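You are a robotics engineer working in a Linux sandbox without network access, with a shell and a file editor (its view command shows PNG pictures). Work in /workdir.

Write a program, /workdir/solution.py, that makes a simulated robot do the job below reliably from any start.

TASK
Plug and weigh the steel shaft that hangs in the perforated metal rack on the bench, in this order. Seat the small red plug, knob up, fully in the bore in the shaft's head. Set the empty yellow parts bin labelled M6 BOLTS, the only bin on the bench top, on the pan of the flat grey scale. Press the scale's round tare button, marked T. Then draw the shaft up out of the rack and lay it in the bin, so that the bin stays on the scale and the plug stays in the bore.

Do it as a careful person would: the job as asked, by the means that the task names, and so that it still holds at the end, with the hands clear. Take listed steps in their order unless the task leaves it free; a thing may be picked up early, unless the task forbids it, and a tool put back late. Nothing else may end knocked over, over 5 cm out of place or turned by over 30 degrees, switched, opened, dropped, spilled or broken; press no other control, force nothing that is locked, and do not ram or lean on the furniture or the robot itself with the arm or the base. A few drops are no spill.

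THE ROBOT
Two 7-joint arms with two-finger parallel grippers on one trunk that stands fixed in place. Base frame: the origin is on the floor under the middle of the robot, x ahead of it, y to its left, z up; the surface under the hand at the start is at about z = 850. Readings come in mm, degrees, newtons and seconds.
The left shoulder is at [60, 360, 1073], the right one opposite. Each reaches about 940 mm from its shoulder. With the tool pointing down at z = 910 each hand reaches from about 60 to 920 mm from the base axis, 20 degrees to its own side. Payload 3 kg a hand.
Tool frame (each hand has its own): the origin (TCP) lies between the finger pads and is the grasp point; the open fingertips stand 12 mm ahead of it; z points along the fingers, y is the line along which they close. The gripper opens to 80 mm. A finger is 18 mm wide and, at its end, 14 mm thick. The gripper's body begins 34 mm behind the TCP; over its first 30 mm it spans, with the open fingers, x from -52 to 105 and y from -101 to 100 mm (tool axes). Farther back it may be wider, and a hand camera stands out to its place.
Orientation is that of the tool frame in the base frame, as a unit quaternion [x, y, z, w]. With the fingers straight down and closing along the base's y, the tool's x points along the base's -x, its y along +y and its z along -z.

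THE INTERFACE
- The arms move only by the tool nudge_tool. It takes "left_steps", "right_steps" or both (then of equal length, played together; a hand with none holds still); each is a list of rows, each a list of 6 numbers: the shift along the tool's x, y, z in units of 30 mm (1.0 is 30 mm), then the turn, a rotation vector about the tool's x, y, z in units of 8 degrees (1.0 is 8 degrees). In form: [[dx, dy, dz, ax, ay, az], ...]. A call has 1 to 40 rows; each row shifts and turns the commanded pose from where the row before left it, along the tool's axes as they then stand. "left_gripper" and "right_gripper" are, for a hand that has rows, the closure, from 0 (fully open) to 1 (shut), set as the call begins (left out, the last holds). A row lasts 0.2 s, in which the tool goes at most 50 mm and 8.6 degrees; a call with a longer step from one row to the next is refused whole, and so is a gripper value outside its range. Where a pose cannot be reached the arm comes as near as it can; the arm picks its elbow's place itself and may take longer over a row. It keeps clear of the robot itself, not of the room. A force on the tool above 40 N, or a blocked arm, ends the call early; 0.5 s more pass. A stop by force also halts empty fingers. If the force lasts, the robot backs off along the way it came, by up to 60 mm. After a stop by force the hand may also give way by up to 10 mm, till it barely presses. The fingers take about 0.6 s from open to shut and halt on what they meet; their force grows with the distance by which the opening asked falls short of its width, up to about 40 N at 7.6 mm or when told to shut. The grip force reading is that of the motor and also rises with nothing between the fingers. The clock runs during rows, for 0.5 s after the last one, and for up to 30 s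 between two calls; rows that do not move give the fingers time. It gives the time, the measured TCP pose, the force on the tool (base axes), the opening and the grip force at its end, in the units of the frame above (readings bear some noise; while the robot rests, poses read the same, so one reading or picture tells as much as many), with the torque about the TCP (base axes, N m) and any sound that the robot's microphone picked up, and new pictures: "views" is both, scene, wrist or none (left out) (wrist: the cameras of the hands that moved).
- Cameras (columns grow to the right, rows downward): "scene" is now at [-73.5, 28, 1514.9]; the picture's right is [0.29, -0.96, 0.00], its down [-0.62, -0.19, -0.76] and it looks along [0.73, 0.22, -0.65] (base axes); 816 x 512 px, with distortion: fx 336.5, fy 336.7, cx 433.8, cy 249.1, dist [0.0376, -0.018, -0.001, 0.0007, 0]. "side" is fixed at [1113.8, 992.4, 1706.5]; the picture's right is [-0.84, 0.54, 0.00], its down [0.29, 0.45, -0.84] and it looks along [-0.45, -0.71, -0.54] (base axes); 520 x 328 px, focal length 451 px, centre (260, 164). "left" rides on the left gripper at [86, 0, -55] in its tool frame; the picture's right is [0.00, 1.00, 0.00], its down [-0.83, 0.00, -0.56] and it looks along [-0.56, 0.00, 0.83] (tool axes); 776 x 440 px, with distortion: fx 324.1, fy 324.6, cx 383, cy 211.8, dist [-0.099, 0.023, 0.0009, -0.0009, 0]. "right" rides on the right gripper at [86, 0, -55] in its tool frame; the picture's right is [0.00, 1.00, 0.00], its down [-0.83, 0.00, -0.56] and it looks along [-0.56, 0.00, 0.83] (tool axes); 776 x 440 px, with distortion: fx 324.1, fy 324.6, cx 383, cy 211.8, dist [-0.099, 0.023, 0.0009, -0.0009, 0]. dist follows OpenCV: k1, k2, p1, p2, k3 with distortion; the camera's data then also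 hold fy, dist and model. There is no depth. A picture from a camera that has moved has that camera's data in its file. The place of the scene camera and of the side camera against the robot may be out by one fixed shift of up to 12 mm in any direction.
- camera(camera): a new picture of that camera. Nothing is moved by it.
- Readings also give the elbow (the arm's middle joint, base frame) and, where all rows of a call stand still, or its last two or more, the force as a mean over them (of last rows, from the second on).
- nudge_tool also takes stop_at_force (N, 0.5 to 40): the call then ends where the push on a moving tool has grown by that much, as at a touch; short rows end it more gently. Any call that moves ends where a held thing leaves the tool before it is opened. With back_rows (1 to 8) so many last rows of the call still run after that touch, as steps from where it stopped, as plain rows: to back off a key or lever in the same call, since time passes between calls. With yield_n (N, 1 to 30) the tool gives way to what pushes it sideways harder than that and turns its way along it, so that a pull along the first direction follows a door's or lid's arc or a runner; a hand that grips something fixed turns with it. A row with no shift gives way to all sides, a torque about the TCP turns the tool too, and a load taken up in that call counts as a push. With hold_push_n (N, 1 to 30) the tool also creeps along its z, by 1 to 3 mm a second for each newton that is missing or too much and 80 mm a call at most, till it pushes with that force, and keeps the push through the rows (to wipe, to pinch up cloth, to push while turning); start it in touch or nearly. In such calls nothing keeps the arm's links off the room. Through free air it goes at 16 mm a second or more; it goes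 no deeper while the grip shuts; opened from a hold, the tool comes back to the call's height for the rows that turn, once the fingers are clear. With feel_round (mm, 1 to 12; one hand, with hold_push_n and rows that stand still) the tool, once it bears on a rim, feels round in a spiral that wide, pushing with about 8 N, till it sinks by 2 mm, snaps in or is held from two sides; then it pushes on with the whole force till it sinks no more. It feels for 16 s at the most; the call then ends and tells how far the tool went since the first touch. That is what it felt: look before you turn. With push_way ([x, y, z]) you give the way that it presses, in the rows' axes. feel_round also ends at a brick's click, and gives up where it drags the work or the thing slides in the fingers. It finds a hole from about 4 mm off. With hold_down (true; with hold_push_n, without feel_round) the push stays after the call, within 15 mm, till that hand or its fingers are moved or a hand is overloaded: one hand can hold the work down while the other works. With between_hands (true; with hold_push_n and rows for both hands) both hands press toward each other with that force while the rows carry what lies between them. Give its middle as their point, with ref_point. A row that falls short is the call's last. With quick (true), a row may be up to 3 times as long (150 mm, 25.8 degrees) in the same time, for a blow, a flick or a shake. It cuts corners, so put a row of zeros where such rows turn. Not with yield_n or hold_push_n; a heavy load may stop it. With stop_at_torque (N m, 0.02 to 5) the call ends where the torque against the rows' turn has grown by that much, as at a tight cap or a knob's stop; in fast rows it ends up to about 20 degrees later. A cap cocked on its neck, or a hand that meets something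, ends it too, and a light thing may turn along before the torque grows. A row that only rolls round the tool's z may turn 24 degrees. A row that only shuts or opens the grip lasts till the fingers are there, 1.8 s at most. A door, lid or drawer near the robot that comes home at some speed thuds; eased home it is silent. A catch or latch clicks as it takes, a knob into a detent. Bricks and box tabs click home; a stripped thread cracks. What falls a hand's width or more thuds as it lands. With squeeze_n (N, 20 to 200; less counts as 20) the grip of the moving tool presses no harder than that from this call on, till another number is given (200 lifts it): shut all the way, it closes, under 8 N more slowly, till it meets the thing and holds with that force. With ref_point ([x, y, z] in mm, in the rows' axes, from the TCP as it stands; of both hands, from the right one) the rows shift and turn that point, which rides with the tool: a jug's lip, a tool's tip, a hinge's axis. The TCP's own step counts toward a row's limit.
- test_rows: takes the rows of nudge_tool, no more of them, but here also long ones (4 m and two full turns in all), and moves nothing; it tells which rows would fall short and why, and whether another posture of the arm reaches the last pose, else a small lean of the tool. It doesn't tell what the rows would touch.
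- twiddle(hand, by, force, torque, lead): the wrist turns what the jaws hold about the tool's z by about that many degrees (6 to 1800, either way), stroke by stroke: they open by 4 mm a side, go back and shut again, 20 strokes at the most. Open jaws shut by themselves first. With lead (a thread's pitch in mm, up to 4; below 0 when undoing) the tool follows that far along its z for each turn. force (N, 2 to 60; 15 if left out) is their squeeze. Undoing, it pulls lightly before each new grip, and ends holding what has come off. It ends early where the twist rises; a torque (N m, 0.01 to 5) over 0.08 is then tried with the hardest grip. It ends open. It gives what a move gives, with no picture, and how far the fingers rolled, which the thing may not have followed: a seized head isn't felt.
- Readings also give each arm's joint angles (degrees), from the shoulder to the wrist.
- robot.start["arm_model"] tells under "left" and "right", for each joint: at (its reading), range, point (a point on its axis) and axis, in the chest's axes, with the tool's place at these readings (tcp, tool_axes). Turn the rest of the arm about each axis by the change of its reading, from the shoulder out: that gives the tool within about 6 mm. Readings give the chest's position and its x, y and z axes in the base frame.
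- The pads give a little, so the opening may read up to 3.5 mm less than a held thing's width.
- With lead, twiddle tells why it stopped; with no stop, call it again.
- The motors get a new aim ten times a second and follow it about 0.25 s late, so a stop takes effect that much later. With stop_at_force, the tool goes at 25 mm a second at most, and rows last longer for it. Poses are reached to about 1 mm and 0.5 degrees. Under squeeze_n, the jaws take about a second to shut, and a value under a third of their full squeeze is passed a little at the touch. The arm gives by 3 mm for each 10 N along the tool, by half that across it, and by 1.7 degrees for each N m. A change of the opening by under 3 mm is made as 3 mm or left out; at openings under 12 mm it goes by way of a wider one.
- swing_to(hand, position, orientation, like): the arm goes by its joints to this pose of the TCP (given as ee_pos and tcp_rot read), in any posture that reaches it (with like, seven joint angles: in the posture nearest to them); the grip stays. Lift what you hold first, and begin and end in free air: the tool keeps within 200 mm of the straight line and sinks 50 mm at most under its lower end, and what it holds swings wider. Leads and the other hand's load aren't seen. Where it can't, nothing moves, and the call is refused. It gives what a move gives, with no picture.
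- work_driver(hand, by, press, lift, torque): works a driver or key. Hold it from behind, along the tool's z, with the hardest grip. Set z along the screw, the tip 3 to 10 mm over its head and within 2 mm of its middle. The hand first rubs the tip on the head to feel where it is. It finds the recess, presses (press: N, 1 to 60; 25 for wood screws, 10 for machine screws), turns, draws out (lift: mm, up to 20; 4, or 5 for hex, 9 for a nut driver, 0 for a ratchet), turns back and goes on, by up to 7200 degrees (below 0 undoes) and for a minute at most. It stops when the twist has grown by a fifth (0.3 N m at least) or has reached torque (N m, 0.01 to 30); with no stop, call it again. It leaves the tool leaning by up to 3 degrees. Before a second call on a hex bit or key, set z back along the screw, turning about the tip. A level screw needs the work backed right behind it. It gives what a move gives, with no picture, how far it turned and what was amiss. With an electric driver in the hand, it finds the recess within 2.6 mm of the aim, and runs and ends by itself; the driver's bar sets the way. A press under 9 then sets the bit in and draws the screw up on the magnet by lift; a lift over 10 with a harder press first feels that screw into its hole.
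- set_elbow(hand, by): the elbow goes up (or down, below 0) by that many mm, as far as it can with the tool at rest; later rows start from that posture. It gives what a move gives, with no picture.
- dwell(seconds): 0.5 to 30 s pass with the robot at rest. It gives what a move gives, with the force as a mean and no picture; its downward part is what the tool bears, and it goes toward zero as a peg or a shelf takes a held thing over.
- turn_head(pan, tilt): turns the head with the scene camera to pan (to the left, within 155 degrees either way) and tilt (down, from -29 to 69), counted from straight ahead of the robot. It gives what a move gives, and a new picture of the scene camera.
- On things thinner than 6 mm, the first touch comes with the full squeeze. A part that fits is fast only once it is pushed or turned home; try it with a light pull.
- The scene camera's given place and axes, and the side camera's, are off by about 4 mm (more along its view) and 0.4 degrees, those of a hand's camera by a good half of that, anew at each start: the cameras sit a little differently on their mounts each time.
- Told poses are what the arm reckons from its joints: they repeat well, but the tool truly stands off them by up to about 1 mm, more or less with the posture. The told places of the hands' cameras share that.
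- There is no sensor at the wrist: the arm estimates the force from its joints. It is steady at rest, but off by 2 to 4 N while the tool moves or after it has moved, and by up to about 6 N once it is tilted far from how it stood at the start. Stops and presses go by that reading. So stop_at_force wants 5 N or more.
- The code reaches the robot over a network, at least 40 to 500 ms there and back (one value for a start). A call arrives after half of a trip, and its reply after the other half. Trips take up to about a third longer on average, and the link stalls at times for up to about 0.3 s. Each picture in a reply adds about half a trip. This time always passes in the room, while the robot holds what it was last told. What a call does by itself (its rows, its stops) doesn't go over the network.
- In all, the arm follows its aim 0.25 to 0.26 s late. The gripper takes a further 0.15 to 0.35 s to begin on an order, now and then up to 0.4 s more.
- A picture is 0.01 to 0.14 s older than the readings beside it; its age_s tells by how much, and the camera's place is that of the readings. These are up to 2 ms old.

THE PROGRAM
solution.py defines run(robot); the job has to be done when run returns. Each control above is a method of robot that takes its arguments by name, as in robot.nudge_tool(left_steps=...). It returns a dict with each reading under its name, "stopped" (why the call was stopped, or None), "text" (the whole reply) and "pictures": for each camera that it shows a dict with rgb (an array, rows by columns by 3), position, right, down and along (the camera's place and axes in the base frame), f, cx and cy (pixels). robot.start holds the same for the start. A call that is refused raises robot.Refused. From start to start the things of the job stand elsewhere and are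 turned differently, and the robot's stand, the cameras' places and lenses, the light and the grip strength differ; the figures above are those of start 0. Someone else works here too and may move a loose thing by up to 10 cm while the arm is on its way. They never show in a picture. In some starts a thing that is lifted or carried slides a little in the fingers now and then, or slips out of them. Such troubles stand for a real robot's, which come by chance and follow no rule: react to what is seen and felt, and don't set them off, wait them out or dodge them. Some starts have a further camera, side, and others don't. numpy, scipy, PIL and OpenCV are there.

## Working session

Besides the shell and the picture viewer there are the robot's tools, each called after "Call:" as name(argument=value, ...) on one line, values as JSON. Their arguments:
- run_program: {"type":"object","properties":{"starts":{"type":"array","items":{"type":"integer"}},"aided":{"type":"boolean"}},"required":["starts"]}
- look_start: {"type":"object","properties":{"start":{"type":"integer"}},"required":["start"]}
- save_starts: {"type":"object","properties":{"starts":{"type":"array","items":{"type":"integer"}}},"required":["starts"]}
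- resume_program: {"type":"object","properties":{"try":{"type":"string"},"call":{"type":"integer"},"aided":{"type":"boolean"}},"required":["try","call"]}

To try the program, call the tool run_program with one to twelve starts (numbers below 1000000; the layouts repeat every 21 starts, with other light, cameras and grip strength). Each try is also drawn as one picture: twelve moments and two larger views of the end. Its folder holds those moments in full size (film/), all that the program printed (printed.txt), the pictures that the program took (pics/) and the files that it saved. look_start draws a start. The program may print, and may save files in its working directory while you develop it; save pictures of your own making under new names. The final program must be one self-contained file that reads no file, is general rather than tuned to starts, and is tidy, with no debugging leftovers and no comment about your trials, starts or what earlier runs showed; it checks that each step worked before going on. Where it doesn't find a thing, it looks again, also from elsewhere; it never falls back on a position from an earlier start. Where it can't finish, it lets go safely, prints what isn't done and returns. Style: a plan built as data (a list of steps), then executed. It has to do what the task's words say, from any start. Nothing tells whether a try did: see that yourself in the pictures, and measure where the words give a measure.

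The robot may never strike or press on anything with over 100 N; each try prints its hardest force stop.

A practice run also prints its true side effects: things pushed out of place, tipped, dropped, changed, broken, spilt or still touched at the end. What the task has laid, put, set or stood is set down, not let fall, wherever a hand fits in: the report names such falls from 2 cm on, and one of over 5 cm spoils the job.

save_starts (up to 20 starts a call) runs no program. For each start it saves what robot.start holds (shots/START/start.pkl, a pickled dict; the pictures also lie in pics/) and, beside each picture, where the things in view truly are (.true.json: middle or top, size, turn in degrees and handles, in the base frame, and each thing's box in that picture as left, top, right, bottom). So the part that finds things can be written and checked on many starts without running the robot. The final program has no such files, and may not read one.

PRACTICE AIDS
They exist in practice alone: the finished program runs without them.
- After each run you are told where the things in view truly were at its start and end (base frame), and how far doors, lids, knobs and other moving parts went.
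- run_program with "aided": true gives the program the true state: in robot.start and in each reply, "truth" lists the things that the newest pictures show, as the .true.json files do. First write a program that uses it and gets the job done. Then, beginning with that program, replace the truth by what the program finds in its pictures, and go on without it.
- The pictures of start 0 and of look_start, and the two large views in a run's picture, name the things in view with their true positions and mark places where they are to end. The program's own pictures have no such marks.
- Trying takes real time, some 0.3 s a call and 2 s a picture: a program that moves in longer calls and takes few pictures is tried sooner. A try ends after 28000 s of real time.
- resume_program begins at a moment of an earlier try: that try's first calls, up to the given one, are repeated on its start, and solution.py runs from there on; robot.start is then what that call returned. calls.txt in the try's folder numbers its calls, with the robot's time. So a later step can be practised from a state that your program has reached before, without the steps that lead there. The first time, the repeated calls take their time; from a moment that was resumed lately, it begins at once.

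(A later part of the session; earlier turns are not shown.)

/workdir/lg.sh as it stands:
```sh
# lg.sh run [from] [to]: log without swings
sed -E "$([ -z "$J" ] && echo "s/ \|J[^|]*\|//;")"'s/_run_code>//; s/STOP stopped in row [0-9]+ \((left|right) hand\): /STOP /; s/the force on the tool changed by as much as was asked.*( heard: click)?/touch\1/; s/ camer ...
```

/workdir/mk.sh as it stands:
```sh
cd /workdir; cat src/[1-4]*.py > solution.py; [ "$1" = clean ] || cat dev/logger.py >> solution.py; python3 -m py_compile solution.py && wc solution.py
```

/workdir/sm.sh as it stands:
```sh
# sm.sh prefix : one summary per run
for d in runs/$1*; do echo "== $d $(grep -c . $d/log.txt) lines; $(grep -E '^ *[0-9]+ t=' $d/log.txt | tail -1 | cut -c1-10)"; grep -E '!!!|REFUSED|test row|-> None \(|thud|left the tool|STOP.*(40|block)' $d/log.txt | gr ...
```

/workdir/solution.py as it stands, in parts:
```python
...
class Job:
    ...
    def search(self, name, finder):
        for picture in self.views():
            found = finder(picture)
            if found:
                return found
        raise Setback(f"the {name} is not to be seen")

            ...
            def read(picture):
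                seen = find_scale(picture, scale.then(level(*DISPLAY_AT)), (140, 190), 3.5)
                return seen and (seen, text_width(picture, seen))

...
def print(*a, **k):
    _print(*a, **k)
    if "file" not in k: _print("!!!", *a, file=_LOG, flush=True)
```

```bash
cd /workdir; sh sm.sh 060 5 | grep -v "^==" | head; sh sm.sh 061 6 | grep -B1 -v "^==" | cut -c1-160 | head -30; sh lg.sh 061_start3056 14 75 | grep -v -e "test ok" -e share -e sight_bore -e find_bore | cut -c1-140
```

```text
== runs/061_start3049 199 lines; 138 t=274 
 find_held_plug -> None (0.1s)
--
== runs/061_start3056 198 lines; 139 t=266 
 22 t=36 seat_plug>carry>move r [ 646.3 -542.5 946. ] g0.0 STOP stopped in row 6 (right hand): the held thing left the tool; the commanded pose is now the measu
!!! seat the plug in the shaft's bore: the fingers have no good hold of the plug
 40 t=73 seat_plug>carry>move r [ 597.5 -450.8 914.3] g0.0 STOP stopped in row 8 (right hand): the held thing left the tool; the commanded pose is now the measu
!!! seat the plug in the shaft's bore: the fingers have no good hold of the plug
 17 t=28 approach_plug>hover_over_plug>move r [ 642.5 -708.6  919.8] F[ 1.6 -1.6 -1.3] g50.2
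 18 t=28 approach_plug>hover_over_plug>picture 'right'}
      find_loose_plug -> [ 641.7 -707.6  850. ] yaw 0.0 (0.1s)
 19 t=30 seat_plug>take_plug>move r [ 641.9 -706.8  911.8] F[ 2.  -2.6 -0.8] g50.2
 20 t=32 seat_plug>take_plug>feel r [ 642.4 -707.5  885.1] F[ 2.7 -1.  -1.2] g50.2
 21 t=34 take_plug>grasp>grip r [ 642.3 -708.   885.1] F[ 2.6 -1.1 -1.4] g11.2
 22 t=36 seat_plug>carry>move r [ 646.3 -542.5  946. ] F[ 2.4 -2.6 -1.4] g0.0 STOP the held thing left the tool; the commanded pose is now t
!!! seat the plug in the shaft's bore: the fingers have no good hold of the plug
 23 t=38 attempt>make_safe>rise r [ 645.8 -542.2 1076.3] F[ 1.3 -1.1 -1.7] g0.0
 26 t=46 views>overview>head_picture turn_head {'pan': -25.4, 'tilt': 46.9}
 29 t=51 close_up>inspect>picture 'right'}
      find_loose_plug -> [ 643.3 -605.3  862.6] yaw -13.1 lean 76.0 (0.5s)
      choose(448) -> None (0.7s)
      choose(448) -> None (0.8s)
      choose(448) -> ('right', 1, 'hold=-180/104@[-5.8  0.  19.5] pick=0 goal=pan put=-58 lean=22 steep=0 slant=0') (0.7s)
 32 t=61 approach_plug>hover_over_plug>move r [ 660.7 -608.8  906.3] F[-0.2  0.3 -0.6] g49.8
 33 t=61 approach_plug>hover_over_plug>picture 'right'}
      find_loose_plug -> [ 645.  -607.   862.6] yaw -12.7 lean 76.0 (0.7s)
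 34 t=63 approach_plug>hover_over_plug>move r [ 661.6 -611.5  907.3] F[ 0.   0.9 -0.9] g49.8
 35 t=63 approach_plug>hover_over_plug>picture 'right'}
      find_loose_plug -> [ 645.1 -606.6  862.6] yaw -13.1 lean 76.0 (0.8s)
 36 t=66 seat_plug>take_plug>move r [ 662.3 -610.1  899.1] F[0.  0.  0.3] g49.8
 37 t=67 seat_plug>take_plug>move r [ 662.1 -610.1  897.9] F[-0.4 -0.1  0.7] g49.8
 38 t=68 seat_plug>take_plug>feel r [ 661.7 -611.   872.9] F[ 0.6 -0.8  0.2] g49.8
 39 t=71 take_plug>grasp>grip r [ 661.7 -611.   873. ] F[ 0.6 -0.8  0.2] g32.7
 40 t=73 seat_plug>carry>move r [ 597.5 -450.8  914.3] F[ 3.1 -2.5 -2.2] g0.0 STOP the held thing left the tool; the commanded pose is now t
!!! seat the plug in the shaft's bore: the fingers have no good hold of the plug
 41 t=75 attempt>make_safe>rise r [ 596.7 -450.9 1044.3] F[ 3.  -1.9 -2.3] g0.0
 44 t=81 views>overview>head_picture turn_head {'pan': -25.4, 'tilt': 46.9}
 47 t=85 close_up>inspect>picture 'right'}
      find_loose_plug -> [ 593.3 -502.7  850. ] yaw 0.0 (0.1s)
      choose(168) -> ('right', 19, 'hold=-180/150@[ 0.   0.  35.9] pick=-15 goal=bore put=16 lean=0 steep=0 slant=0') (0.4s)
 56 t=100 approach_plug>hover_over_plug>move r [ 593.7 -502.7  920. ] F[ 1.7 -1.9 -1.6] g50.2
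 57 t=100 approach_plug>hover_over_plug>picture 'right'}
      find_loose_plug -> [ 596.7 -504.6  850. ] yaw 0.0 (0.1s)
 58 t=102 approach_plug>hover_over_plug>move r [ 596.3 -504.5  920.3] F[ 0.7 -0.9 -1.5] g50.2
 59 t=102 approach_plug>hover_over_plug>picture 'right'}
      find_loose_plug -> [ 596.8 -504.4  850. ] yaw 0.0 (0.1s)
 60 t=103 seat_plug>take_plug>move r [ 596.8 -504.3  911.2] F[ 1.5 -1.5 -1.3] g50.2
 61 t=105 seat_plug>take_plug>feel r [ 597.4 -504.9  885.2] F[ 1.8 -1.1 -1.1] g50.2
 62 t=108 take_plug>grasp>grip r [ 597.4 -504.8  885.4] F[ 1.8 -1.1 -0.8] g10.6
 63 t=112 seat_plug>carry>move r [ 750.3 -166.7 1088.5] F[ 1.4 -0.9 -0.6] g10.9
 64 t=113 seat_plug>insert_plug>rise r [ 750.6 -167.  1119.2] F[ 1.1 -1.4 -1.6] g10.6
 65 t=113 seat_plug>insert_plug>picture 'right'}
      find_held_plug -> [ 751.7 -166.7 1082.7] yaw 15.6 lean 1.2 (0.1s)
 66 t=115 insert_plug>carry>move r [ 753.6 -171.2 1085.9] F[ 0.7 -0.7 -0.5] g10.6
 67 t=118 seat_plug>insert_plug>feel r [ 752.9 -170.1 1072.2] F[-0.1 -0.5  1.1] g10.6 STOP touch
 68 t=120 seat_plug>insert_plug>press_along r [ 755.4 -175.6 1065.3] F[-1.4  0.7  3.3] g10.6
 69 t=124 seat_plug>insert_plug>press_along r [ 753.1 -170.1 1057.7] F[1.5 0.2 5.3] g10.6
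 70 t=126 seat_plug>insert_plug>feel r [ 753.8 -169.1 1057.5] F[ 1.  -0.1  3.1] g10.6 STOP touch
 71 t=128 seat_plug>release>grip r [ 754.2 -169.  1056.5] F[ 1.7 -0.6 -0.1] g49.8
 72 t=129 attempt>seat_plug>rise r [ 753.8 -168.8 1087.2] F[ 1.6 -1.3 -0.2] g49.8
 73 t=130 attempt>seat_plug>move r [ 752.9 -166.9 1156.9] F[ 0.9 -1.1 -1.1] g49.8
 74 t=130 attempt>plug_is_seated>picture 'right'}
      find_plug_on_shaft -> [ 751.5 -167.3 1021.5] yaw 0.0 (0.3s)
```

```bash
cd /workdir && python3 - <<'E'
import glob,re,collections
seen={}
for d in sorted(glob.glob('runs/0[3-6]*_start*/log.txt')):
    src=open(d[:-7]+'solution.py').read() if glob.glob(d[:-7]+'solution.py') else ''
    if 'test hook' in src: continue
    st=int(re.search(r'start(\d+)',d).group(1)); T=open(d).read(); ev=[]
    for l in T.split('\n'):
        if 'left the tool' in l:
            m=re.search(r't=\d+ (\S+) \w \[([^\]]*)\]',l); ev.append(m.group(1).split('>')[0]+'@z%.0f'%float(m.group(2).split()[2]))
    seen[st]=(d[5:8],ev,'Done.' in T[-400:] and 'Not done' not in T[-400:])
print(len(seen))
for st,(r,ev,ok) in sorted(seen.items()):
    if ev: print(st,st%21,r,ev,ok)
E
```

```text
110
12 12 055 ['carry@z929', 'seat_plug@z890'] True
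16 16 047 ['move_bin@z955', 'lay_shaft@z1129'] True
17 17 055 ['carry@z1120'] True
50 8 032 ['place_bin@z955'] True
67 4 035 ['seat_plug@z929'] True
2005 10 041 ['place_bin@z955', 'place_bin@z955', 'lay_shaft@z1138', 'lay_shaft@z1136'] True
2009 14 041 ['place_bin@z955'] True
2014 19 044 ['lay_shaft@z1122'] True
2023 7 044 ['seat_plug@z930'] True
3003 0 050 ['move_bin@z954'] True
3005 2 050 ['move_bin@z955'] True
3006 3 050 ['seat_plug@z1086', 'move_bin@z956', 'move_bin@z955'] True
3007 4 050 ['move_bin@z955'] True
3011 8 050 ['seat_plug@z944'] True
3012 9 056 ['move_bin@z955'] True
3016 13 053 ['insert_plug@z1086'] True
3018 15 053 ['seat_plug@z1082', 'move_bin@z955', 'move_bin@z955'] True
3027 3 056 ['lay_shaft@z1120'] True
3031 7 056 ['insert_plug@z1085', 'insert_plug@z1087'] False
3032 8 056 ['lay_shaft@z1126'] True
3056 11 061 ['seat_plug@z946', 'seat_plug@z914'] True
```

```bash
cd /workdir && sh mk.sh clean && awk 'length>120' solution.py | wc -l; grep -n -i -E "logger|hook|debug|todo|truth|open\(|import (os|sys|time|json|pickle)|start ?[0-9]|trial|earlier run" solution.py; grep -n "print(" solution.py; python3 - <<'E'
import ast,re
src=open('/workdir/solution.py').read(); t=ast.parse(src)
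names=[n.name for n in ast.walk(t) if isinstance(n,(ast.FunctionDef,ast.ClassDef))]
names+=[x.id for n in t.body if isinstance(n,ast.Assign) for tg in n.targets for x in ast.walk(tg) if isinstance(x,ast.Name)]
names+=[a.asname or a.name for n in t.body if isinstance(n,(ast.Import,ast.ImportFrom)) for a in n.names]
print('unused:',[n for n in names if len(re.findall(r'\b'+n+r'\b',src))<2])
E
md5sum solution.py; tail -45 solution.py
```

```text
 1648 10085 83653 solution.py
0
1630:        print(f"{step.name}: {setback}")
1646:        print("Not done:", "; ".join(step.name for step in PLAN[index:-1]) or PLAN[-1].name)
1648:        print("Done.")
unused: ['run']
0ccc540280e226a1521720ccf0908035  solution.py

    def hands_clear(self):
        for hand in SIDE:
            self.park(hand)


Step = namedtuple("Step", "name act check tries")

PLAN = [
    Step("clear the view", Job.hands_clear, None, 2),
    Step("find the things", Job.survey, None, 2),
    Step("seat the plug in the shaft's bore", Job.seat_plug, Job.plug_is_seated, 20),
    Step("set the bin on the scale", Job.place_bin, Job.bin_is_on_pan, 14),
    Step("press the tare button", Job.press_tare, Job.scale_is_tared, 5),
    Step("lay the shaft in the bin", Job.lay_shaft, Job.shaft_is_in_bin, 12),
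    Step("draw the hands clear", Job.hands_clear, None, 2),
]


def attempt(job, index):
    """Try a step once, and give the one to go on with: the next, the same again or one that has come undone."""
    step = PLAN[index]
    try:
        step.act(job)
        return index + 1 if step.check is None or step.check(job) else index
    except Setback as setback:
        print(f"{step.name}: {setback}")
        job.shun_route()
        with suppress(Setback):
            job.make_safe()
        return [other.act for other in PLAN].index(setback.undone) if setback.undone else index


def run(robot):
    job, index = Job(robot), 0
    tries = [step.tries for step in PLAN]
    while index < len(PLAN) and tries[index]:
        tries[index] -= 1
        index = attempt(job, index)
    if index < len(PLAN):
        with suppress(Setback):
            job.hands_clear()
        print("Not done:", "; ".join(step.name for step in PLAN[index:-1]) or PLAN[-1].name)
    else:
        print("Done.")
```

Call:
run_program(starts=[3058,3059,3060,3061,3062,3063,3064,3065,3066,3067,3068,3069])

```text
start 3058: the program ran to its end; ended at 199 s after 110 calls; force stops 0; side effects: none; picture: runs/062_start3058/film.png
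truly, at the start (base frame, mm): red bore plug middle [581.0, -452.0, 867.0], turned 100.0 degrees; shaft bore at A4 top [750.0, -68.0, 999.0], turned -90.0 degrees; yellow parts bin middle [565.0, -41.0, 893.0], turned 3.0 degrees; kitchen scale pan top [573.0, -280.0, 868.0], turned -90.0 degrees; kitchen scale tare button middle [469.0, -335.0, 869.0], slid to -0.0 (shut 0.0, open 2.0); steel shaft middle [750.0, -68.0, 948.0], turned -16.0 degrees
truly, at the end (base frame, mm): red bore plug middle [574.0, -367.0, 899.0], turned 6.0 degrees; shaft bore at A4 top [574.0, -327.0, 895.0], turned 180.0 degrees; yellow parts bin middle [576.0, -278.0, 911.0], turned 3.0 degrees; kitchen scale pan top [573.0, -280.0, 868.0], turned -90.0 degrees; kitchen scale tare button middle [469.0, -335.0, 869.0], slid to -0.0 (shut 0.0, open 2.0); steel shaft middle [575.0, -276.0, 890.0], turned -154.0 degrees
truly, parts that move: kitchen scale tare button slides from 0 (shut) to 2 (open) mm: -0 at the start, -0 to 1.5 on the way, -0 at the end; right bench drawer slides from 0 (shut) to 340 (open) mm: 0 at the start, 0 to 0 on the way, 0 at the end; clamp wedge bolt slides from 0 (shut) to 72 (open) mm: 0 at the start, 0 to 0 on the way, 0 at the end
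Done.

start 3059: the program ran to its end; ended at 187 s after 101 calls; force stops 0; side effects: none; picture: runs/062_start3059/film.png
truly, at the start (base frame, mm): red bore plug middle [575.0, -367.0, 867.0], turned 157.0 degrees; shaft bore at A4 top [750.0, 82.0, 999.0], turned -90.0 degrees; yellow parts bin middle [523.0, 196.0, 893.0], turned 55.0 degrees; kitchen scale pan top [573.0, -130.0, 868.0], turned -90.0 degrees; kitchen scale tare button middle [469.0, -185.0, 869.0], slid to -0.0 (shut 0.0, open 2.0); steel shaft middle [750.0, 82.0, 948.0], turned -16.0 degrees; kitchen scale middle [555.0, -130.0, 859.0], turned -90.0 degrees
truly, at the end (base frame, mm): red bore plug middle [570.0, -212.0, 899.0], turned 176.0 degrees; shaft bore at A4 top [571.0, -172.0, 895.0], turned 179.0 degrees; yellow parts bin middle [576.0, -128.0, 911.0], turned 3.0 degrees; kitchen scale pan top [573.0, -130.0, 868.0], turned -90.0 degrees; kitchen scale tare button middle [469.0, -185.0, 869.0], slid to -0.0 (shut 0.0, open 2.0); steel shaft middle [572.0, -121.0, 890.0], turned -154.0 degrees
truly, parts that move: kitchen scale tare button slides from 0 (shut) to 2 (open) mm: -0 at the start, -0 to 1.7 on the way, -0 at the end; clamp wedge bolt slides from 0 (shut) to 72 (open) mm: 0 at the start, 0 to 0 on the way, 0 at the end; right bench drawer slides from 0 (shut) to 340 (open) mm: 0 at the start, 0 to 0 on the way, 0 at the end; left bench drawer slides from 0 (shut) to 340 (open) mm: 0 at the start, 0 to 0 on the way, 0 at the end
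Done.

start 3060: the program ran to its end; ended at 204 s after 110 calls; force stops 0; side effects: none; picture: runs/062_start3060/film.png
truly, at the start (base frame, mm): red bore plug middle [378.0, -870.0, 867.0], turned -86.0 degrees; shaft bore at A4 top [550.0, -368.0, 999.0], turned -90.0 degrees; yellow parts bin middle [381.0, -145.0, 893.0], turned -170.0 degrees; kitchen scale pan top [373.0, -580.0, 868.0], turned -90.0 degrees; kitchen scale tare button middle [269.0, -635.0, 869.0], slid to -0.0 (shut 0.0, open 2.0); steel shaft middle [550.0, -368.0, 948.0], turned -16.0 degrees; clamp wedge bolt middle [720.0, -10.0, 1138.0], slid to 0.0 (shut 0.0, open 72.0); red sealing clamp middle [791.0, 100.0, 1232.0], turned to 100.0 degrees (shut 0.0, open 100.0); kitchen scale middle [355.0, -580.0, 859.0], turned -90.0 degrees
truly, at the end (base frame, mm): red bore plug middle [381.0, -490.0, 899.0], turned 16.0 degrees; shaft bore at A4 top [380.0, -531.0, 895.0], turned -3.0 degrees; yellow parts bin middle [383.0, -582.0, 911.0], turned 180.0 degrees; kitchen scale pan top [373.0, -580.0, 868.0], turned -90.0 degrees; kitchen scale tare button middle [269.0, -635.0, 869.0], slid to -0.0 (shut 0.0, open 2.0); steel shaft middle [379.0, -582.0, 889.0], turned 8.0 degrees
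truly, parts that move: kitchen scale tare button slides from 0 (shut) to 2 (open) mm: -0 at the start, -0 to 1.4 on the way, -0 at the end; clamp wedge bolt slides from 0 (shut) to 72 (open) mm: 0 at the start, 0 to 0 on the way, 0 at the end; red sealing clamp turns from 0 (shut) to 100 (open) degrees: 100 at the start, 100 to 100 on the way, 100 at the end; right bench drawer slides from 0 (shut) to 340 (open) mm: 0 at the start, 0 to 0 on the way, 0 at the end; leak tester start button slides from 0 (shut) to 4 (open) mm: -0 at the start, -0 to -0 on the way, -0 at the end; leak tester power switch turns from 0 (shut) to 90 (open) degrees: 0 at the start, 0 to 0 on the way, 0 at the end; left bench drawer slides from 0 (shut) to 340 (open) mm: 0 at the start, 0 to 0 on the way, 0 at the end
set the bin on the scale: the fingers have no good hold of the bin
Done.

start 3061: the program ran to its end; ended at 177 s after 97 calls; force stops 0; side effects: none; picture: runs/062_start3061/film.png
truly, at the start (base frame, mm): red bore plug middle [523.0, -723.0, 867.0], turned -149.0 degrees; shaft bore at A4 top [750.0, -168.0, 999.0], turned -90.0 degrees; yellow parts bin middle [533.0, -90.0, 893.0], turned 46.0 degrees; kitchen scale pan top [573.0, -380.0, 868.0], turned -90.0 degrees; kitchen scale tare button middle [469.0, -435.0, 869.0], slid to -0.0 (shut 0.0, open 2.0); steel shaft middle [750.0, -168.0, 948.0], turned -16.0 degrees
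truly, at the end (base frame, mm): red bore plug middle [570.0, -463.0, 899.0], turned -174.0 degrees; shaft bore at A4 top [571.0, -422.0, 895.0], turned -180.0 degrees; yellow parts bin middle [579.0, -371.0, 911.0], turned 2.0 degrees; kitchen scale pan top [573.0, -380.0, 868.0], turned -90.0 degrees; kitchen scale tare button middle [469.0, -435.0, 869.0], slid to -0.0 (shut 0.0, open 2.0); steel shaft middle [571.0, -372.0, 890.0], turned -153.0 degrees
truly, parts that move: kitchen scale tare button slides from 0 (shut) to 2 (open) mm: -0 at the start, -0 to 1.7 on the way, -0 at the end; clamp wedge bolt slides from 0 (shut) to 72 (open) mm: 0 at the start, 0 to 0 on the way, 0 at the end; right bench drawer slides from 0 (shut) to 340 (open) mm: 0 at the start, 0 to 0 on the way, 0 at the end
Done.

start 3062: the program ran to its end; ended at 260 s after 128 calls; force stops 0; side effects: none; picture: runs/062_start3062/film.png
truly, at the start (base frame, mm): red bore plug middle [373.0, -395.0, 867.0], turned 55.0 degrees; shaft bore at A4 top [550.0, 32.0, 999.0], turned -90.0 degrees; yellow parts bin middle [348.0, 212.0, 893.0], turned -170.0 degrees; kitchen scale pan top [373.0, -180.0, 868.0], turned -90.0 degrees; kitchen scale tare button middle [269.0, -235.0, 869.0], slid to -0.0 (shut 0.0, open 2.0); steel shaft middle [550.0, 32.0, 948.0], turned -16.0 degrees; clamp wedge bolt middle [720.0, 390.0, 1138.0], slid to 0.0 (shut 0.0, open 72.0)
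truly, at the end (base frame, mm): red bore plug middle [375.0, -101.0, 899.0], turned -179.0 degrees; shaft bore at A4 top [375.0, -141.0, 895.0], turned 1.0 degrees; yellow parts bin middle [383.0, -184.0, 911.0], turned -180.0 degrees; kitchen scale pan top [373.0, -180.0, 868.0], turned -90.0 degrees; kitchen scale tare button middle [269.0, -235.0, 869.0], slid to -0.0 (shut 0.0, open 2.0); steel shaft middle [376.0, -192.0, 890.0], turned 28.0 degrees
truly, parts that move: kitchen scale tare button slides from 0 (shut) to 2 (open) mm: -0 at the start, -0 to 1.6 on the way, -0 at the end; clamp wedge bolt slides from 0 (shut) to 72 (open) mm: 0 at the start, 0 to 0 on the way, 0 at the end; right bench drawer slides from 0 (shut) to 340 (open) mm: 0 at the start, 0 to 0 on the way, 0 at the end; leak tester start button slides from 0 (shut) to 4 (open) mm: -0 at the start, -0 to -0 on the way, -0 at the end; left bench drawer slides from 0 (shut) to 340 (open) mm: 0 at the start, 0 to 0 on the way, 0 at the end
set the bin on the scale: the fingers have no good hold of the bin
Done.

start 3063: the program ran to its end; ended at 197 s after 112 calls; force stops 0; side effects: none; picture: runs/062_start3063/film.png
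truly, at the start (base frame, mm): red bore plug middle [368.0, -259.0, 867.0], turned 34.0 degrees; shaft bore at A4 top [600.0, 282.0, 999.0], turned -90.0 degrees; yellow parts bin middle [409.0, 344.0, 893.0], turned 21.0 degrees; kitchen scale pan top [423.0, 70.0, 868.0], turned -90.0 degrees; kitchen scale tare button middle [319.0, 15.0, 869.0], slid to -0.0 (shut 0.0, open 2.0); steel shaft middle [600.0, 282.0, 948.0], turned -16.0 degrees
truly, at the end (base frame, mm): red bore plug middle [430.0, -12.0, 899.0], turned -12.0 degrees; shaft bore at A4 top [428.0, 29.0, 895.0], turned -180.0 degrees; yellow parts bin middle [428.0, 74.0, 911.0], turned 3.0 degrees; kitchen scale pan top [423.0, 70.0, 868.0], turned -90.0 degrees; kitchen scale tare button middle [319.0, 15.0, 869.0], slid to -0.0 (shut 0.0, open 2.0); steel shaft middle [426.0, 80.0, 889.0], turned -168.0 degrees
truly, parts that move: kitchen scale tare button slides from 0 (shut) to 2 (open) mm: -0 at the start, -0 to 1.7 on the way, -0 at the end; clamp wedge bolt slides from 0 (shut) to 72 (open) mm: 0 at the start, 0 to 0 on the way, 0 at the end; right bench drawer slides from 0 (shut) to 340 (open) mm: 0 at the start, 0 to 0 on the way, 0 at the end; left bench drawer slides from 0 (shut) to 340 (open) mm: 0 at the start, 0 to 0 on the way, 0 at the end
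Done.

start 3064: the program ran to its end; ended at 211 s after 114 calls; force stops 0; side effects: none; picture: runs/062_start3064/film.png
truly, at the start (base frame, mm): red bore plug middle [371.0, -447.0, 867.0], turned 56.0 degrees; shaft bore at A4 top [600.0, 82.0, 999.0], turned -90.0 degrees; yellow parts bin middle [415.0, 344.0, 893.0], turned -23.0 degrees; kitchen scale pan top [423.0, -130.0, 868.0], turned -90.0 degrees; kitchen scale tare button middle [319.0, -185.0, 869.0], slid to -0.0 (shut 0.0, open 2.0); steel shaft middle [600.0, 82.0, 948.0], turned -16.0 degrees; clamp wedge bolt middle [770.0, 440.0, 1138.0], slid to 0.0 (shut 0.0, open 72.0); red sealing clamp middle [841.0, 550.0, 1232.0], turned to 100.0 degrees (shut 0.0, open 100.0); kitchen scale middle [405.0, -130.0, 859.0], turned -90.0 degrees
truly, at the end (base frame, mm): red bore plug middle [428.0, -215.0, 899.0], turned 0.0 degrees; shaft bore at A4 top [427.0, -174.0, 895.0], turned 179.0 degrees; yellow parts bin middle [423.0, -126.0, 911.0], turned 3.0 degrees; kitchen scale pan top [423.0, -130.0, 868.0], turned -90.0 degrees; kitchen scale tare button middle [319.0, -185.0, 869.0], slid to -0.0 (shut 0.0, open 2.0); steel shaft middle [425.0, -123.0, 889.0], turned -169.0 degrees
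truly, parts that move: kitchen scale tare button slides from 0 (shut) to 2 (open) mm: -0 at the start, -0 to 1.6 on the way, -0 at the end; clamp wedge bolt slides from 0 (shut) to 72 (open) mm: 0 at the start, 0 to 0 on the way, 0 at the end; red sealing clamp turns from 0 (shut) to 100 (open) degrees: 100 at the start, 100 to 100 on the way, 100 at the end; right bench drawer slides from 0 (shut) to 340 (open) mm: 0 at the start, 0 to 0 on the way, 0 at the end; leak tester start button slides from 0 (shut) to 4 (open) mm: -0 at the start, -0 to -0 on the way, -0 at the end; leak tester power switch turns from 0 (shut) to 90 (open) degrees: 0 at the start, 0 to 0 on the way, 0 at the end; left bench drawer slides from 0 (shut) to 340 (open) mm: 0 at the start, 0 to 0 on the way, 0 at the end
Done.

start 3065: the program ran to its end; ended at 197 s after 111 calls; force stops 0; side effects: none; picture: runs/062_start3065/film.png
truly, at the start (base frame, mm): red bore plug middle [565.0, -291.0, 867.0], turned 41.0 degrees; shaft bore at A4 top [800.0, 82.0, 999.0], turned -90.0 degrees; yellow parts bin middle [605.0, 248.0, 893.0], turned 79.0 degrees; kitchen scale pan top [623.0, -130.0, 868.0], turned -90.0 degrees; kitchen scale tare button middle [519.0, -185.0, 869.0], slid to -0.0 (shut 0.0, open 2.0); steel shaft middle [800.0, 82.0, 948.0], turned -16.0 degrees; kitchen scale middle [605.0, -130.0, 859.0], turned -90.0 degrees; clamp wedge bolt middle [970.0, 440.0, 1138.0], slid to 0.0 (shut 0.0, open 72.0)
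truly, at the end (base frame, mm): red bore plug middle [620.0, -220.0, 899.0], turned -11.0 degrees; shaft bore at A4 top [620.0, -180.0, 895.0], turned -180.0 degrees; yellow parts bin middle [626.0, -129.0, 911.0], turned 2.0 degrees; kitchen scale pan top [623.0, -130.0, 868.0], turned -90.0 degrees; kitchen scale tare button middle [519.0, -185.0, 869.0], slid to -0.0 (shut 0.0, open 2.0); steel shaft middle [621.0, -129.0, 890.0], turned -153.0 degrees
truly, parts that move: kitchen scale tare button slides from 0 (shut) to 2 (open) mm: -0 at the start, -0 to 1.6 on the way, -0 at the end; clamp wedge bolt slides from 0 (shut) to 72 (open) mm: 0 at the start, 0 to 0 on the way, 0 at the end; right bench drawer slides from 0 (shut) to 340 (open) mm: 0 at the start, 0 to 0 on the way, 0 at the end; leak tester start button slides from 0 (shut) to 4 (open) mm: -0 at the start, -0 to -0 on the way, -0 at the end; left bench drawer slides from 0 (shut) to 340 (open) mm: 0 at the start, 0 to 0 on the way, 0 at the end
Done.

start 3066: the program ran to its end; ended at 181 s after 98 calls; force stops 0; side effects: none; picture: runs/062_start3066/film.png
truly, at the start (base frame, mm): red bore plug middle [637.0, -281.0, 867.0], turned -26.0 degrees; shaft bore at A4 top [800.0, 182.0, 999.0], turned -90.0 degrees; yellow parts bin middle [603.0, 330.0, 893.0], turned 172.0 degrees; kitchen scale pan top [623.0, -30.0, 868.0], turned -90.0 degrees; kitchen scale tare button middle [519.0, -85.0, 869.0], slid to -0.0 (shut 0.0, open 2.0); steel shaft middle [800.0, 182.0, 948.0], turned -16.0 degrees; kitchen scale middle [605.0, -30.0, 859.0], turned -90.0 degrees
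truly, at the end (base frame, mm): red bore plug middle [627.0, 59.0, 899.0], turned 22.0 degrees; shaft bore at A4 top [627.0, 19.0, 895.0], turned 1.0 degrees; yellow parts bin middle [627.0, -24.0, 911.0], turned 179.0 degrees; kitchen scale pan top [623.0, -30.0, 868.0], turned -90.0 degrees; kitchen scale tare button middle [519.0, -85.0, 869.0], slid to -0.0 (shut 0.0, open 2.0); steel shaft middle [628.0, -32.0, 890.0], turned 28.0 degrees
truly, parts that move: kitchen scale tare button slides from 0 (shut) to 2 (open) mm: -0 at the start, -0 to 1.6 on the way, -0 at the end; clamp wedge bolt slides from 0 (shut) to 72 (open) mm: 0 at the start, 0 to 0 on the way, 0 at the end; right bench drawer slides from 0 (shut) to 340 (open) mm: 0 at the start, 0 to 0 on the way, 0 at the end; left bench drawer slides from 0 (shut) to 340 (open) mm: 0 at the start, 0 to 0 on the way, 0 at the end; leak tester start button slides from 0 (shut) to 4 (open) mm: -0 at the start, -0 to -0 on the way, -0 at the end
Done.

start 3067: the program ran to its end; ended at 189 s after 98 calls; force stops 0; side effects: none; picture: runs/062_start3067/film.png
truly, at the start (base frame, mm): red bore plug middle [459.0, -862.0, 867.0], turned 50.0 degrees; shaft bore at A4 top [550.0, -368.0, 999.0], turned -90.0 degrees; yellow parts bin middle [350.0, -124.0, 893.0], turned -71.0 degrees; kitchen scale pan top [373.0, -580.0, 868.0], turned -90.0 degrees; kitchen scale tare button middle [269.0, -635.0, 869.0], slid to -0.0 (shut 0.0, open 2.0); steel shaft middle [550.0, -368.0, 948.0], turned -16.0 degrees; clamp wedge bolt middle [720.0, -10.0, 1138.0], slid to 0.0 (shut 0.0, open 72.0); red sealing clamp middle [791.0, 100.0, 1232.0], turned to 100.0 degrees (shut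 0.0, open 100.0); kitchen scale middle [355.0, -580.0, 859.0], turned -90.0 degrees
truly, at the end (base frame, mm): red bore plug middle [367.0, -497.0, 899.0], turned -178.0 degrees; shaft bore at A4 top [368.0, -538.0, 895.0], turned -3.0 degrees; yellow parts bin middle [380.0, -588.0, 911.0], turned -180.0 degrees; kitchen scale pan top [373.0, -580.0, 868.0], turned -90.0 degrees; kitchen scale tare button middle [269.0, -635.0, 869.0], slid to -0.0 (shut 0.0, open 2.0); steel shaft middle [369.0, -589.0, 890.0], turned 5.0 degrees
truly, parts that move: kitchen scale tare button slides from 0 (shut) to 2 (open) mm: -0 at the start, -0 to 1.5 on the way, -0 at the end; clamp wedge bolt slides from 0 (shut) to 72 (open) mm: 0 at the start, 0 to 0 on the way, 0 at the end; red sealing clamp turns from 0 (shut) to 100 (open) degrees: 100 at the start, 100 to 100 on the way, 100 at the end; right bench drawer slides from 0 (shut) to 340 (open) mm: 0 at the start, 0 to 0 on the way, 0 at the end; leak tester start button slides from 0 (shut) to 4 (open) mm: -0 at the start, -0 to -0 on the way, -0 at the end; leak tester power switch turns from 0 (shut) to 90 (open) degrees: 0 at the start, 0 to 0 on the way, 0 at the end; left bench drawer slides from 0 (shut) to 340 (open) mm: 0 at the start, 0 to 0 on the way, 0 at the end
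Done.

start 3068: the program ran to its end; ended at 185 s after 105 calls; force stops 0; side effects: none; picture: runs/062_start3068/film.png
truly, at the start (base frame, mm): red bore plug middle [495.0, -231.0, 867.0], turned 2.0 degrees; shaft bore at A4 top [650.0, 232.0, 999.0], turned -90.0 degrees; yellow parts bin middle [454.0, 274.0, 893.0], turned -3.0 degrees; kitchen scale pan top [473.0, 20.0, 868.0], turned -90.0 degrees; kitchen scale tare button middle [369.0, -35.0, 869.0], slid to -0.0 (shut 0.0, open 2.0); steel shaft middle [650.0, 232.0, 948.0], turned -16.0 degrees; clamp wedge bolt middle [820.0, 590.0, 1138.0], slid to 0.0 (shut 0.0, open 72.0); kitchen scale middle [455.0, 20.0, 859.0], turned -90.0 degrees
truly, at the end (base frame, mm): red bore plug middle [473.0, -64.0, 899.0], turned -2.0 degrees; shaft bore at A4 top [473.0, -23.0, 895.0], turned 179.0 degrees; yellow parts bin middle [476.0, 24.0, 911.0], turned 2.0 degrees; kitchen scale pan top [473.0, 20.0, 868.0], turned -90.0 degrees; kitchen scale tare button middle [369.0, -35.0, 869.0], slid to -0.0 (shut 0.0, open 2.0); steel shaft middle [474.0, 27.0, 890.0], turned -154.0 degrees
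truly, parts that move: kitchen scale tare button slides from 0 (shut) to 2 (open) mm: -0 at the start, -0 to 1.6 on the way, -0 at the end; clamp wedge bolt slides from 0 (shut) to 72 (open) mm: 0 at the start, 0 to 0 on the way, 0 at the end; right bench drawer slides from 0 (shut) to 340 (open) mm: 0 at the start, 0 to 0 on the way, 0 at the end; left bench drawer slides from 0 (shut) to 340 (open) mm: 0 at the start, 0 to 0 on the way, 0 at the end
Done.

start 3069: the program ran to its end; ended at 216 s after 108 calls; force stops 0; side effects: none; picture: runs/062_start3069/film.png
truly, at the start (base frame, mm): red bore plug middle [509.0, -323.0, 867.0], turned -33.0 degrees; shaft bore at A4 top [700.0, 282.0, 999.0], turned -90.0 degrees; yellow parts bin middle [523.0, 392.0, 893.0], turned 25.0 degrees; kitchen scale pan top [523.0, 70.0, 868.0], turned -90.0 degrees; kitchen scale tare button middle [419.0, 15.0, 869.0], slid to -0.0 (shut 0.0, open 2.0); steel shaft middle [700.0, 282.0, 948.0], turned -16.0 degrees; kitchen scale middle [505.0, 70.0, 859.0], turned -90.0 degrees
truly, at the end (base frame, mm): red bore plug middle [524.0, -12.0, 900.0], turned -165.0 degrees; shaft bore at A4 top [523.0, 28.0, 895.0], turned 179.0 degrees; yellow parts bin middle [525.0, 76.0, 911.0], turned 3.0 degrees; kitchen scale pan top [523.0, 70.0, 868.0], turned -90.0 degrees; kitchen scale tare button middle [419.0, 15.0, 869.0], slid to -0.0 (shut 0.0, open 2.0); steel shaft middle [521.0, 79.0, 889.0], turned -169.0 degrees
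truly, parts that move: kitchen scale tare button slides from 0 (shut) to 2 (open) mm: -0 at the start, -0 to 1.6 on the way, -0 at the end; clamp wedge bolt slides from 0 (shut) to 72 (open) mm: 0 at the start, 0 to 0 on the way, 0 at the end; right bench drawer slides from 0 (shut) to 340 (open) mm: 0 at the start, 0 to 0 on the way, 0 at the end; left bench drawer slides from 0 (shut) to 340 (open) mm: 0 at the start, 0 to 0 on the way, 0 at the end
Done.
```

```bash
cd /workdir && ls runs/062_start3060; for s in 3060 3062; do echo == $s; grep -n -i -E "left the tool|thud|stopped" runs/062_start$s/calls.txt | cut -c1-220 | head -12; done; sed -n 1,3p runs/062_start3060/calls.txt | cut -c1-250; python3 - <<'E'
from PIL import Image
im=Image.open('/workdir/runs/062_start3062/film.png'); print(im.size)
E
```

```text
calls.txt
film
film.png
pics
printed.txt
solution.py
== 3060
== 3062
1 2.8 s swing_to
2 5.1 s swing_to
3 6.3 s turn_head
(1280, 1000)
```

View /workdir/runs/062_start3062/film.png

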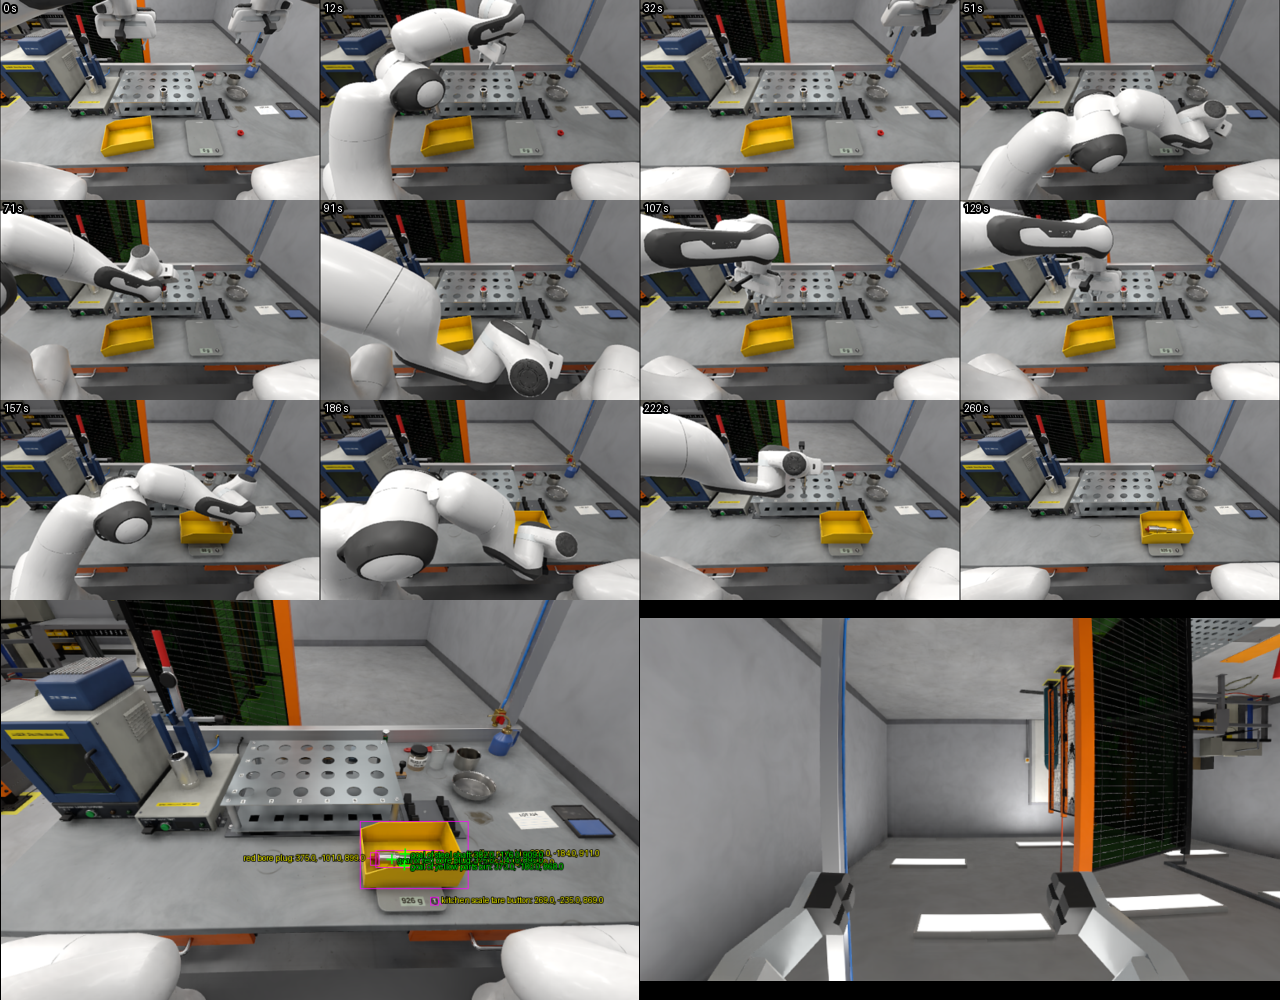

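```bash
cd /workdir && md5sum solution.py; for s in 3060 3062; do echo == $s; sed -n 38,66p runs/062_start$s/calls.txt | tr '\n' ';' | cut -c1-1200; echo; done
```

```text
0ccc540280e226a1521720ccf0908035  solution.py
== 3060
38 65.6 s swing_to;39 67.4 s swing_to;40 70.8 s swing_to;41 73.5 s swing_to;42 73.7 s camera;43 84.3 s swing_to;44 86.8 s swing_to;45 89.5 s swing_to;46 89.7 s test_rows;47 91.0 s nudge_tool;48 91.1 s camera;49 92.3 s nudge_tool;50 94.6 s nudge_tool;51 97.1 s nudge_tool;52 98.6 s nudge_tool;53 100.5 s nudge_tool;54 102.8 s swing_to;55 103.0 s camera;56 106.7 s swing_to;57 106.9 s camera;58 116.1 s swing_to;59 116.3 s test_rows;60 117.5 s nudge_tool;61 117.7 s camera;62 118.9 s nudge_tool;63 121.2 s nudge_tool;64 123.7 s nudge_tool;65 128.3 s nudge_tool;66 130.6 s nudge_tool;

== 3062
38 73.6 s nudge_tool;39 77.1 s nudge_tool;40 79.2 s nudge_tool;41 81.4 s nudge_tool;42 82.7 s nudge_tool;43 84.1 s nudge_tool;44 84.4 s camera;45 87.2 s swing_to;46 90.5 s swing_to;47 90.8 s camera;48 94.3 s swing_to;49 97.1 s swing_to;50 97.5 s camera;51 107.2 s swing_to;52 109.3 s swing_to;53 109.6 s test_rows;54 111.0 s nudge_tool;55 111.3 s camera;56 112.7 s nudge_tool;57 115.2 s nudge_tool;58 118.0 s nudge_tool;59 119.7 s nudge_tool;60 121.9 s nudge_tool;61 123.8 s swing_to;62 124.1 s camera;63 126.4 s swing_to;64 129.2 s swing_to;65 129.5 s camera;66 139.1 s swing_to;
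```

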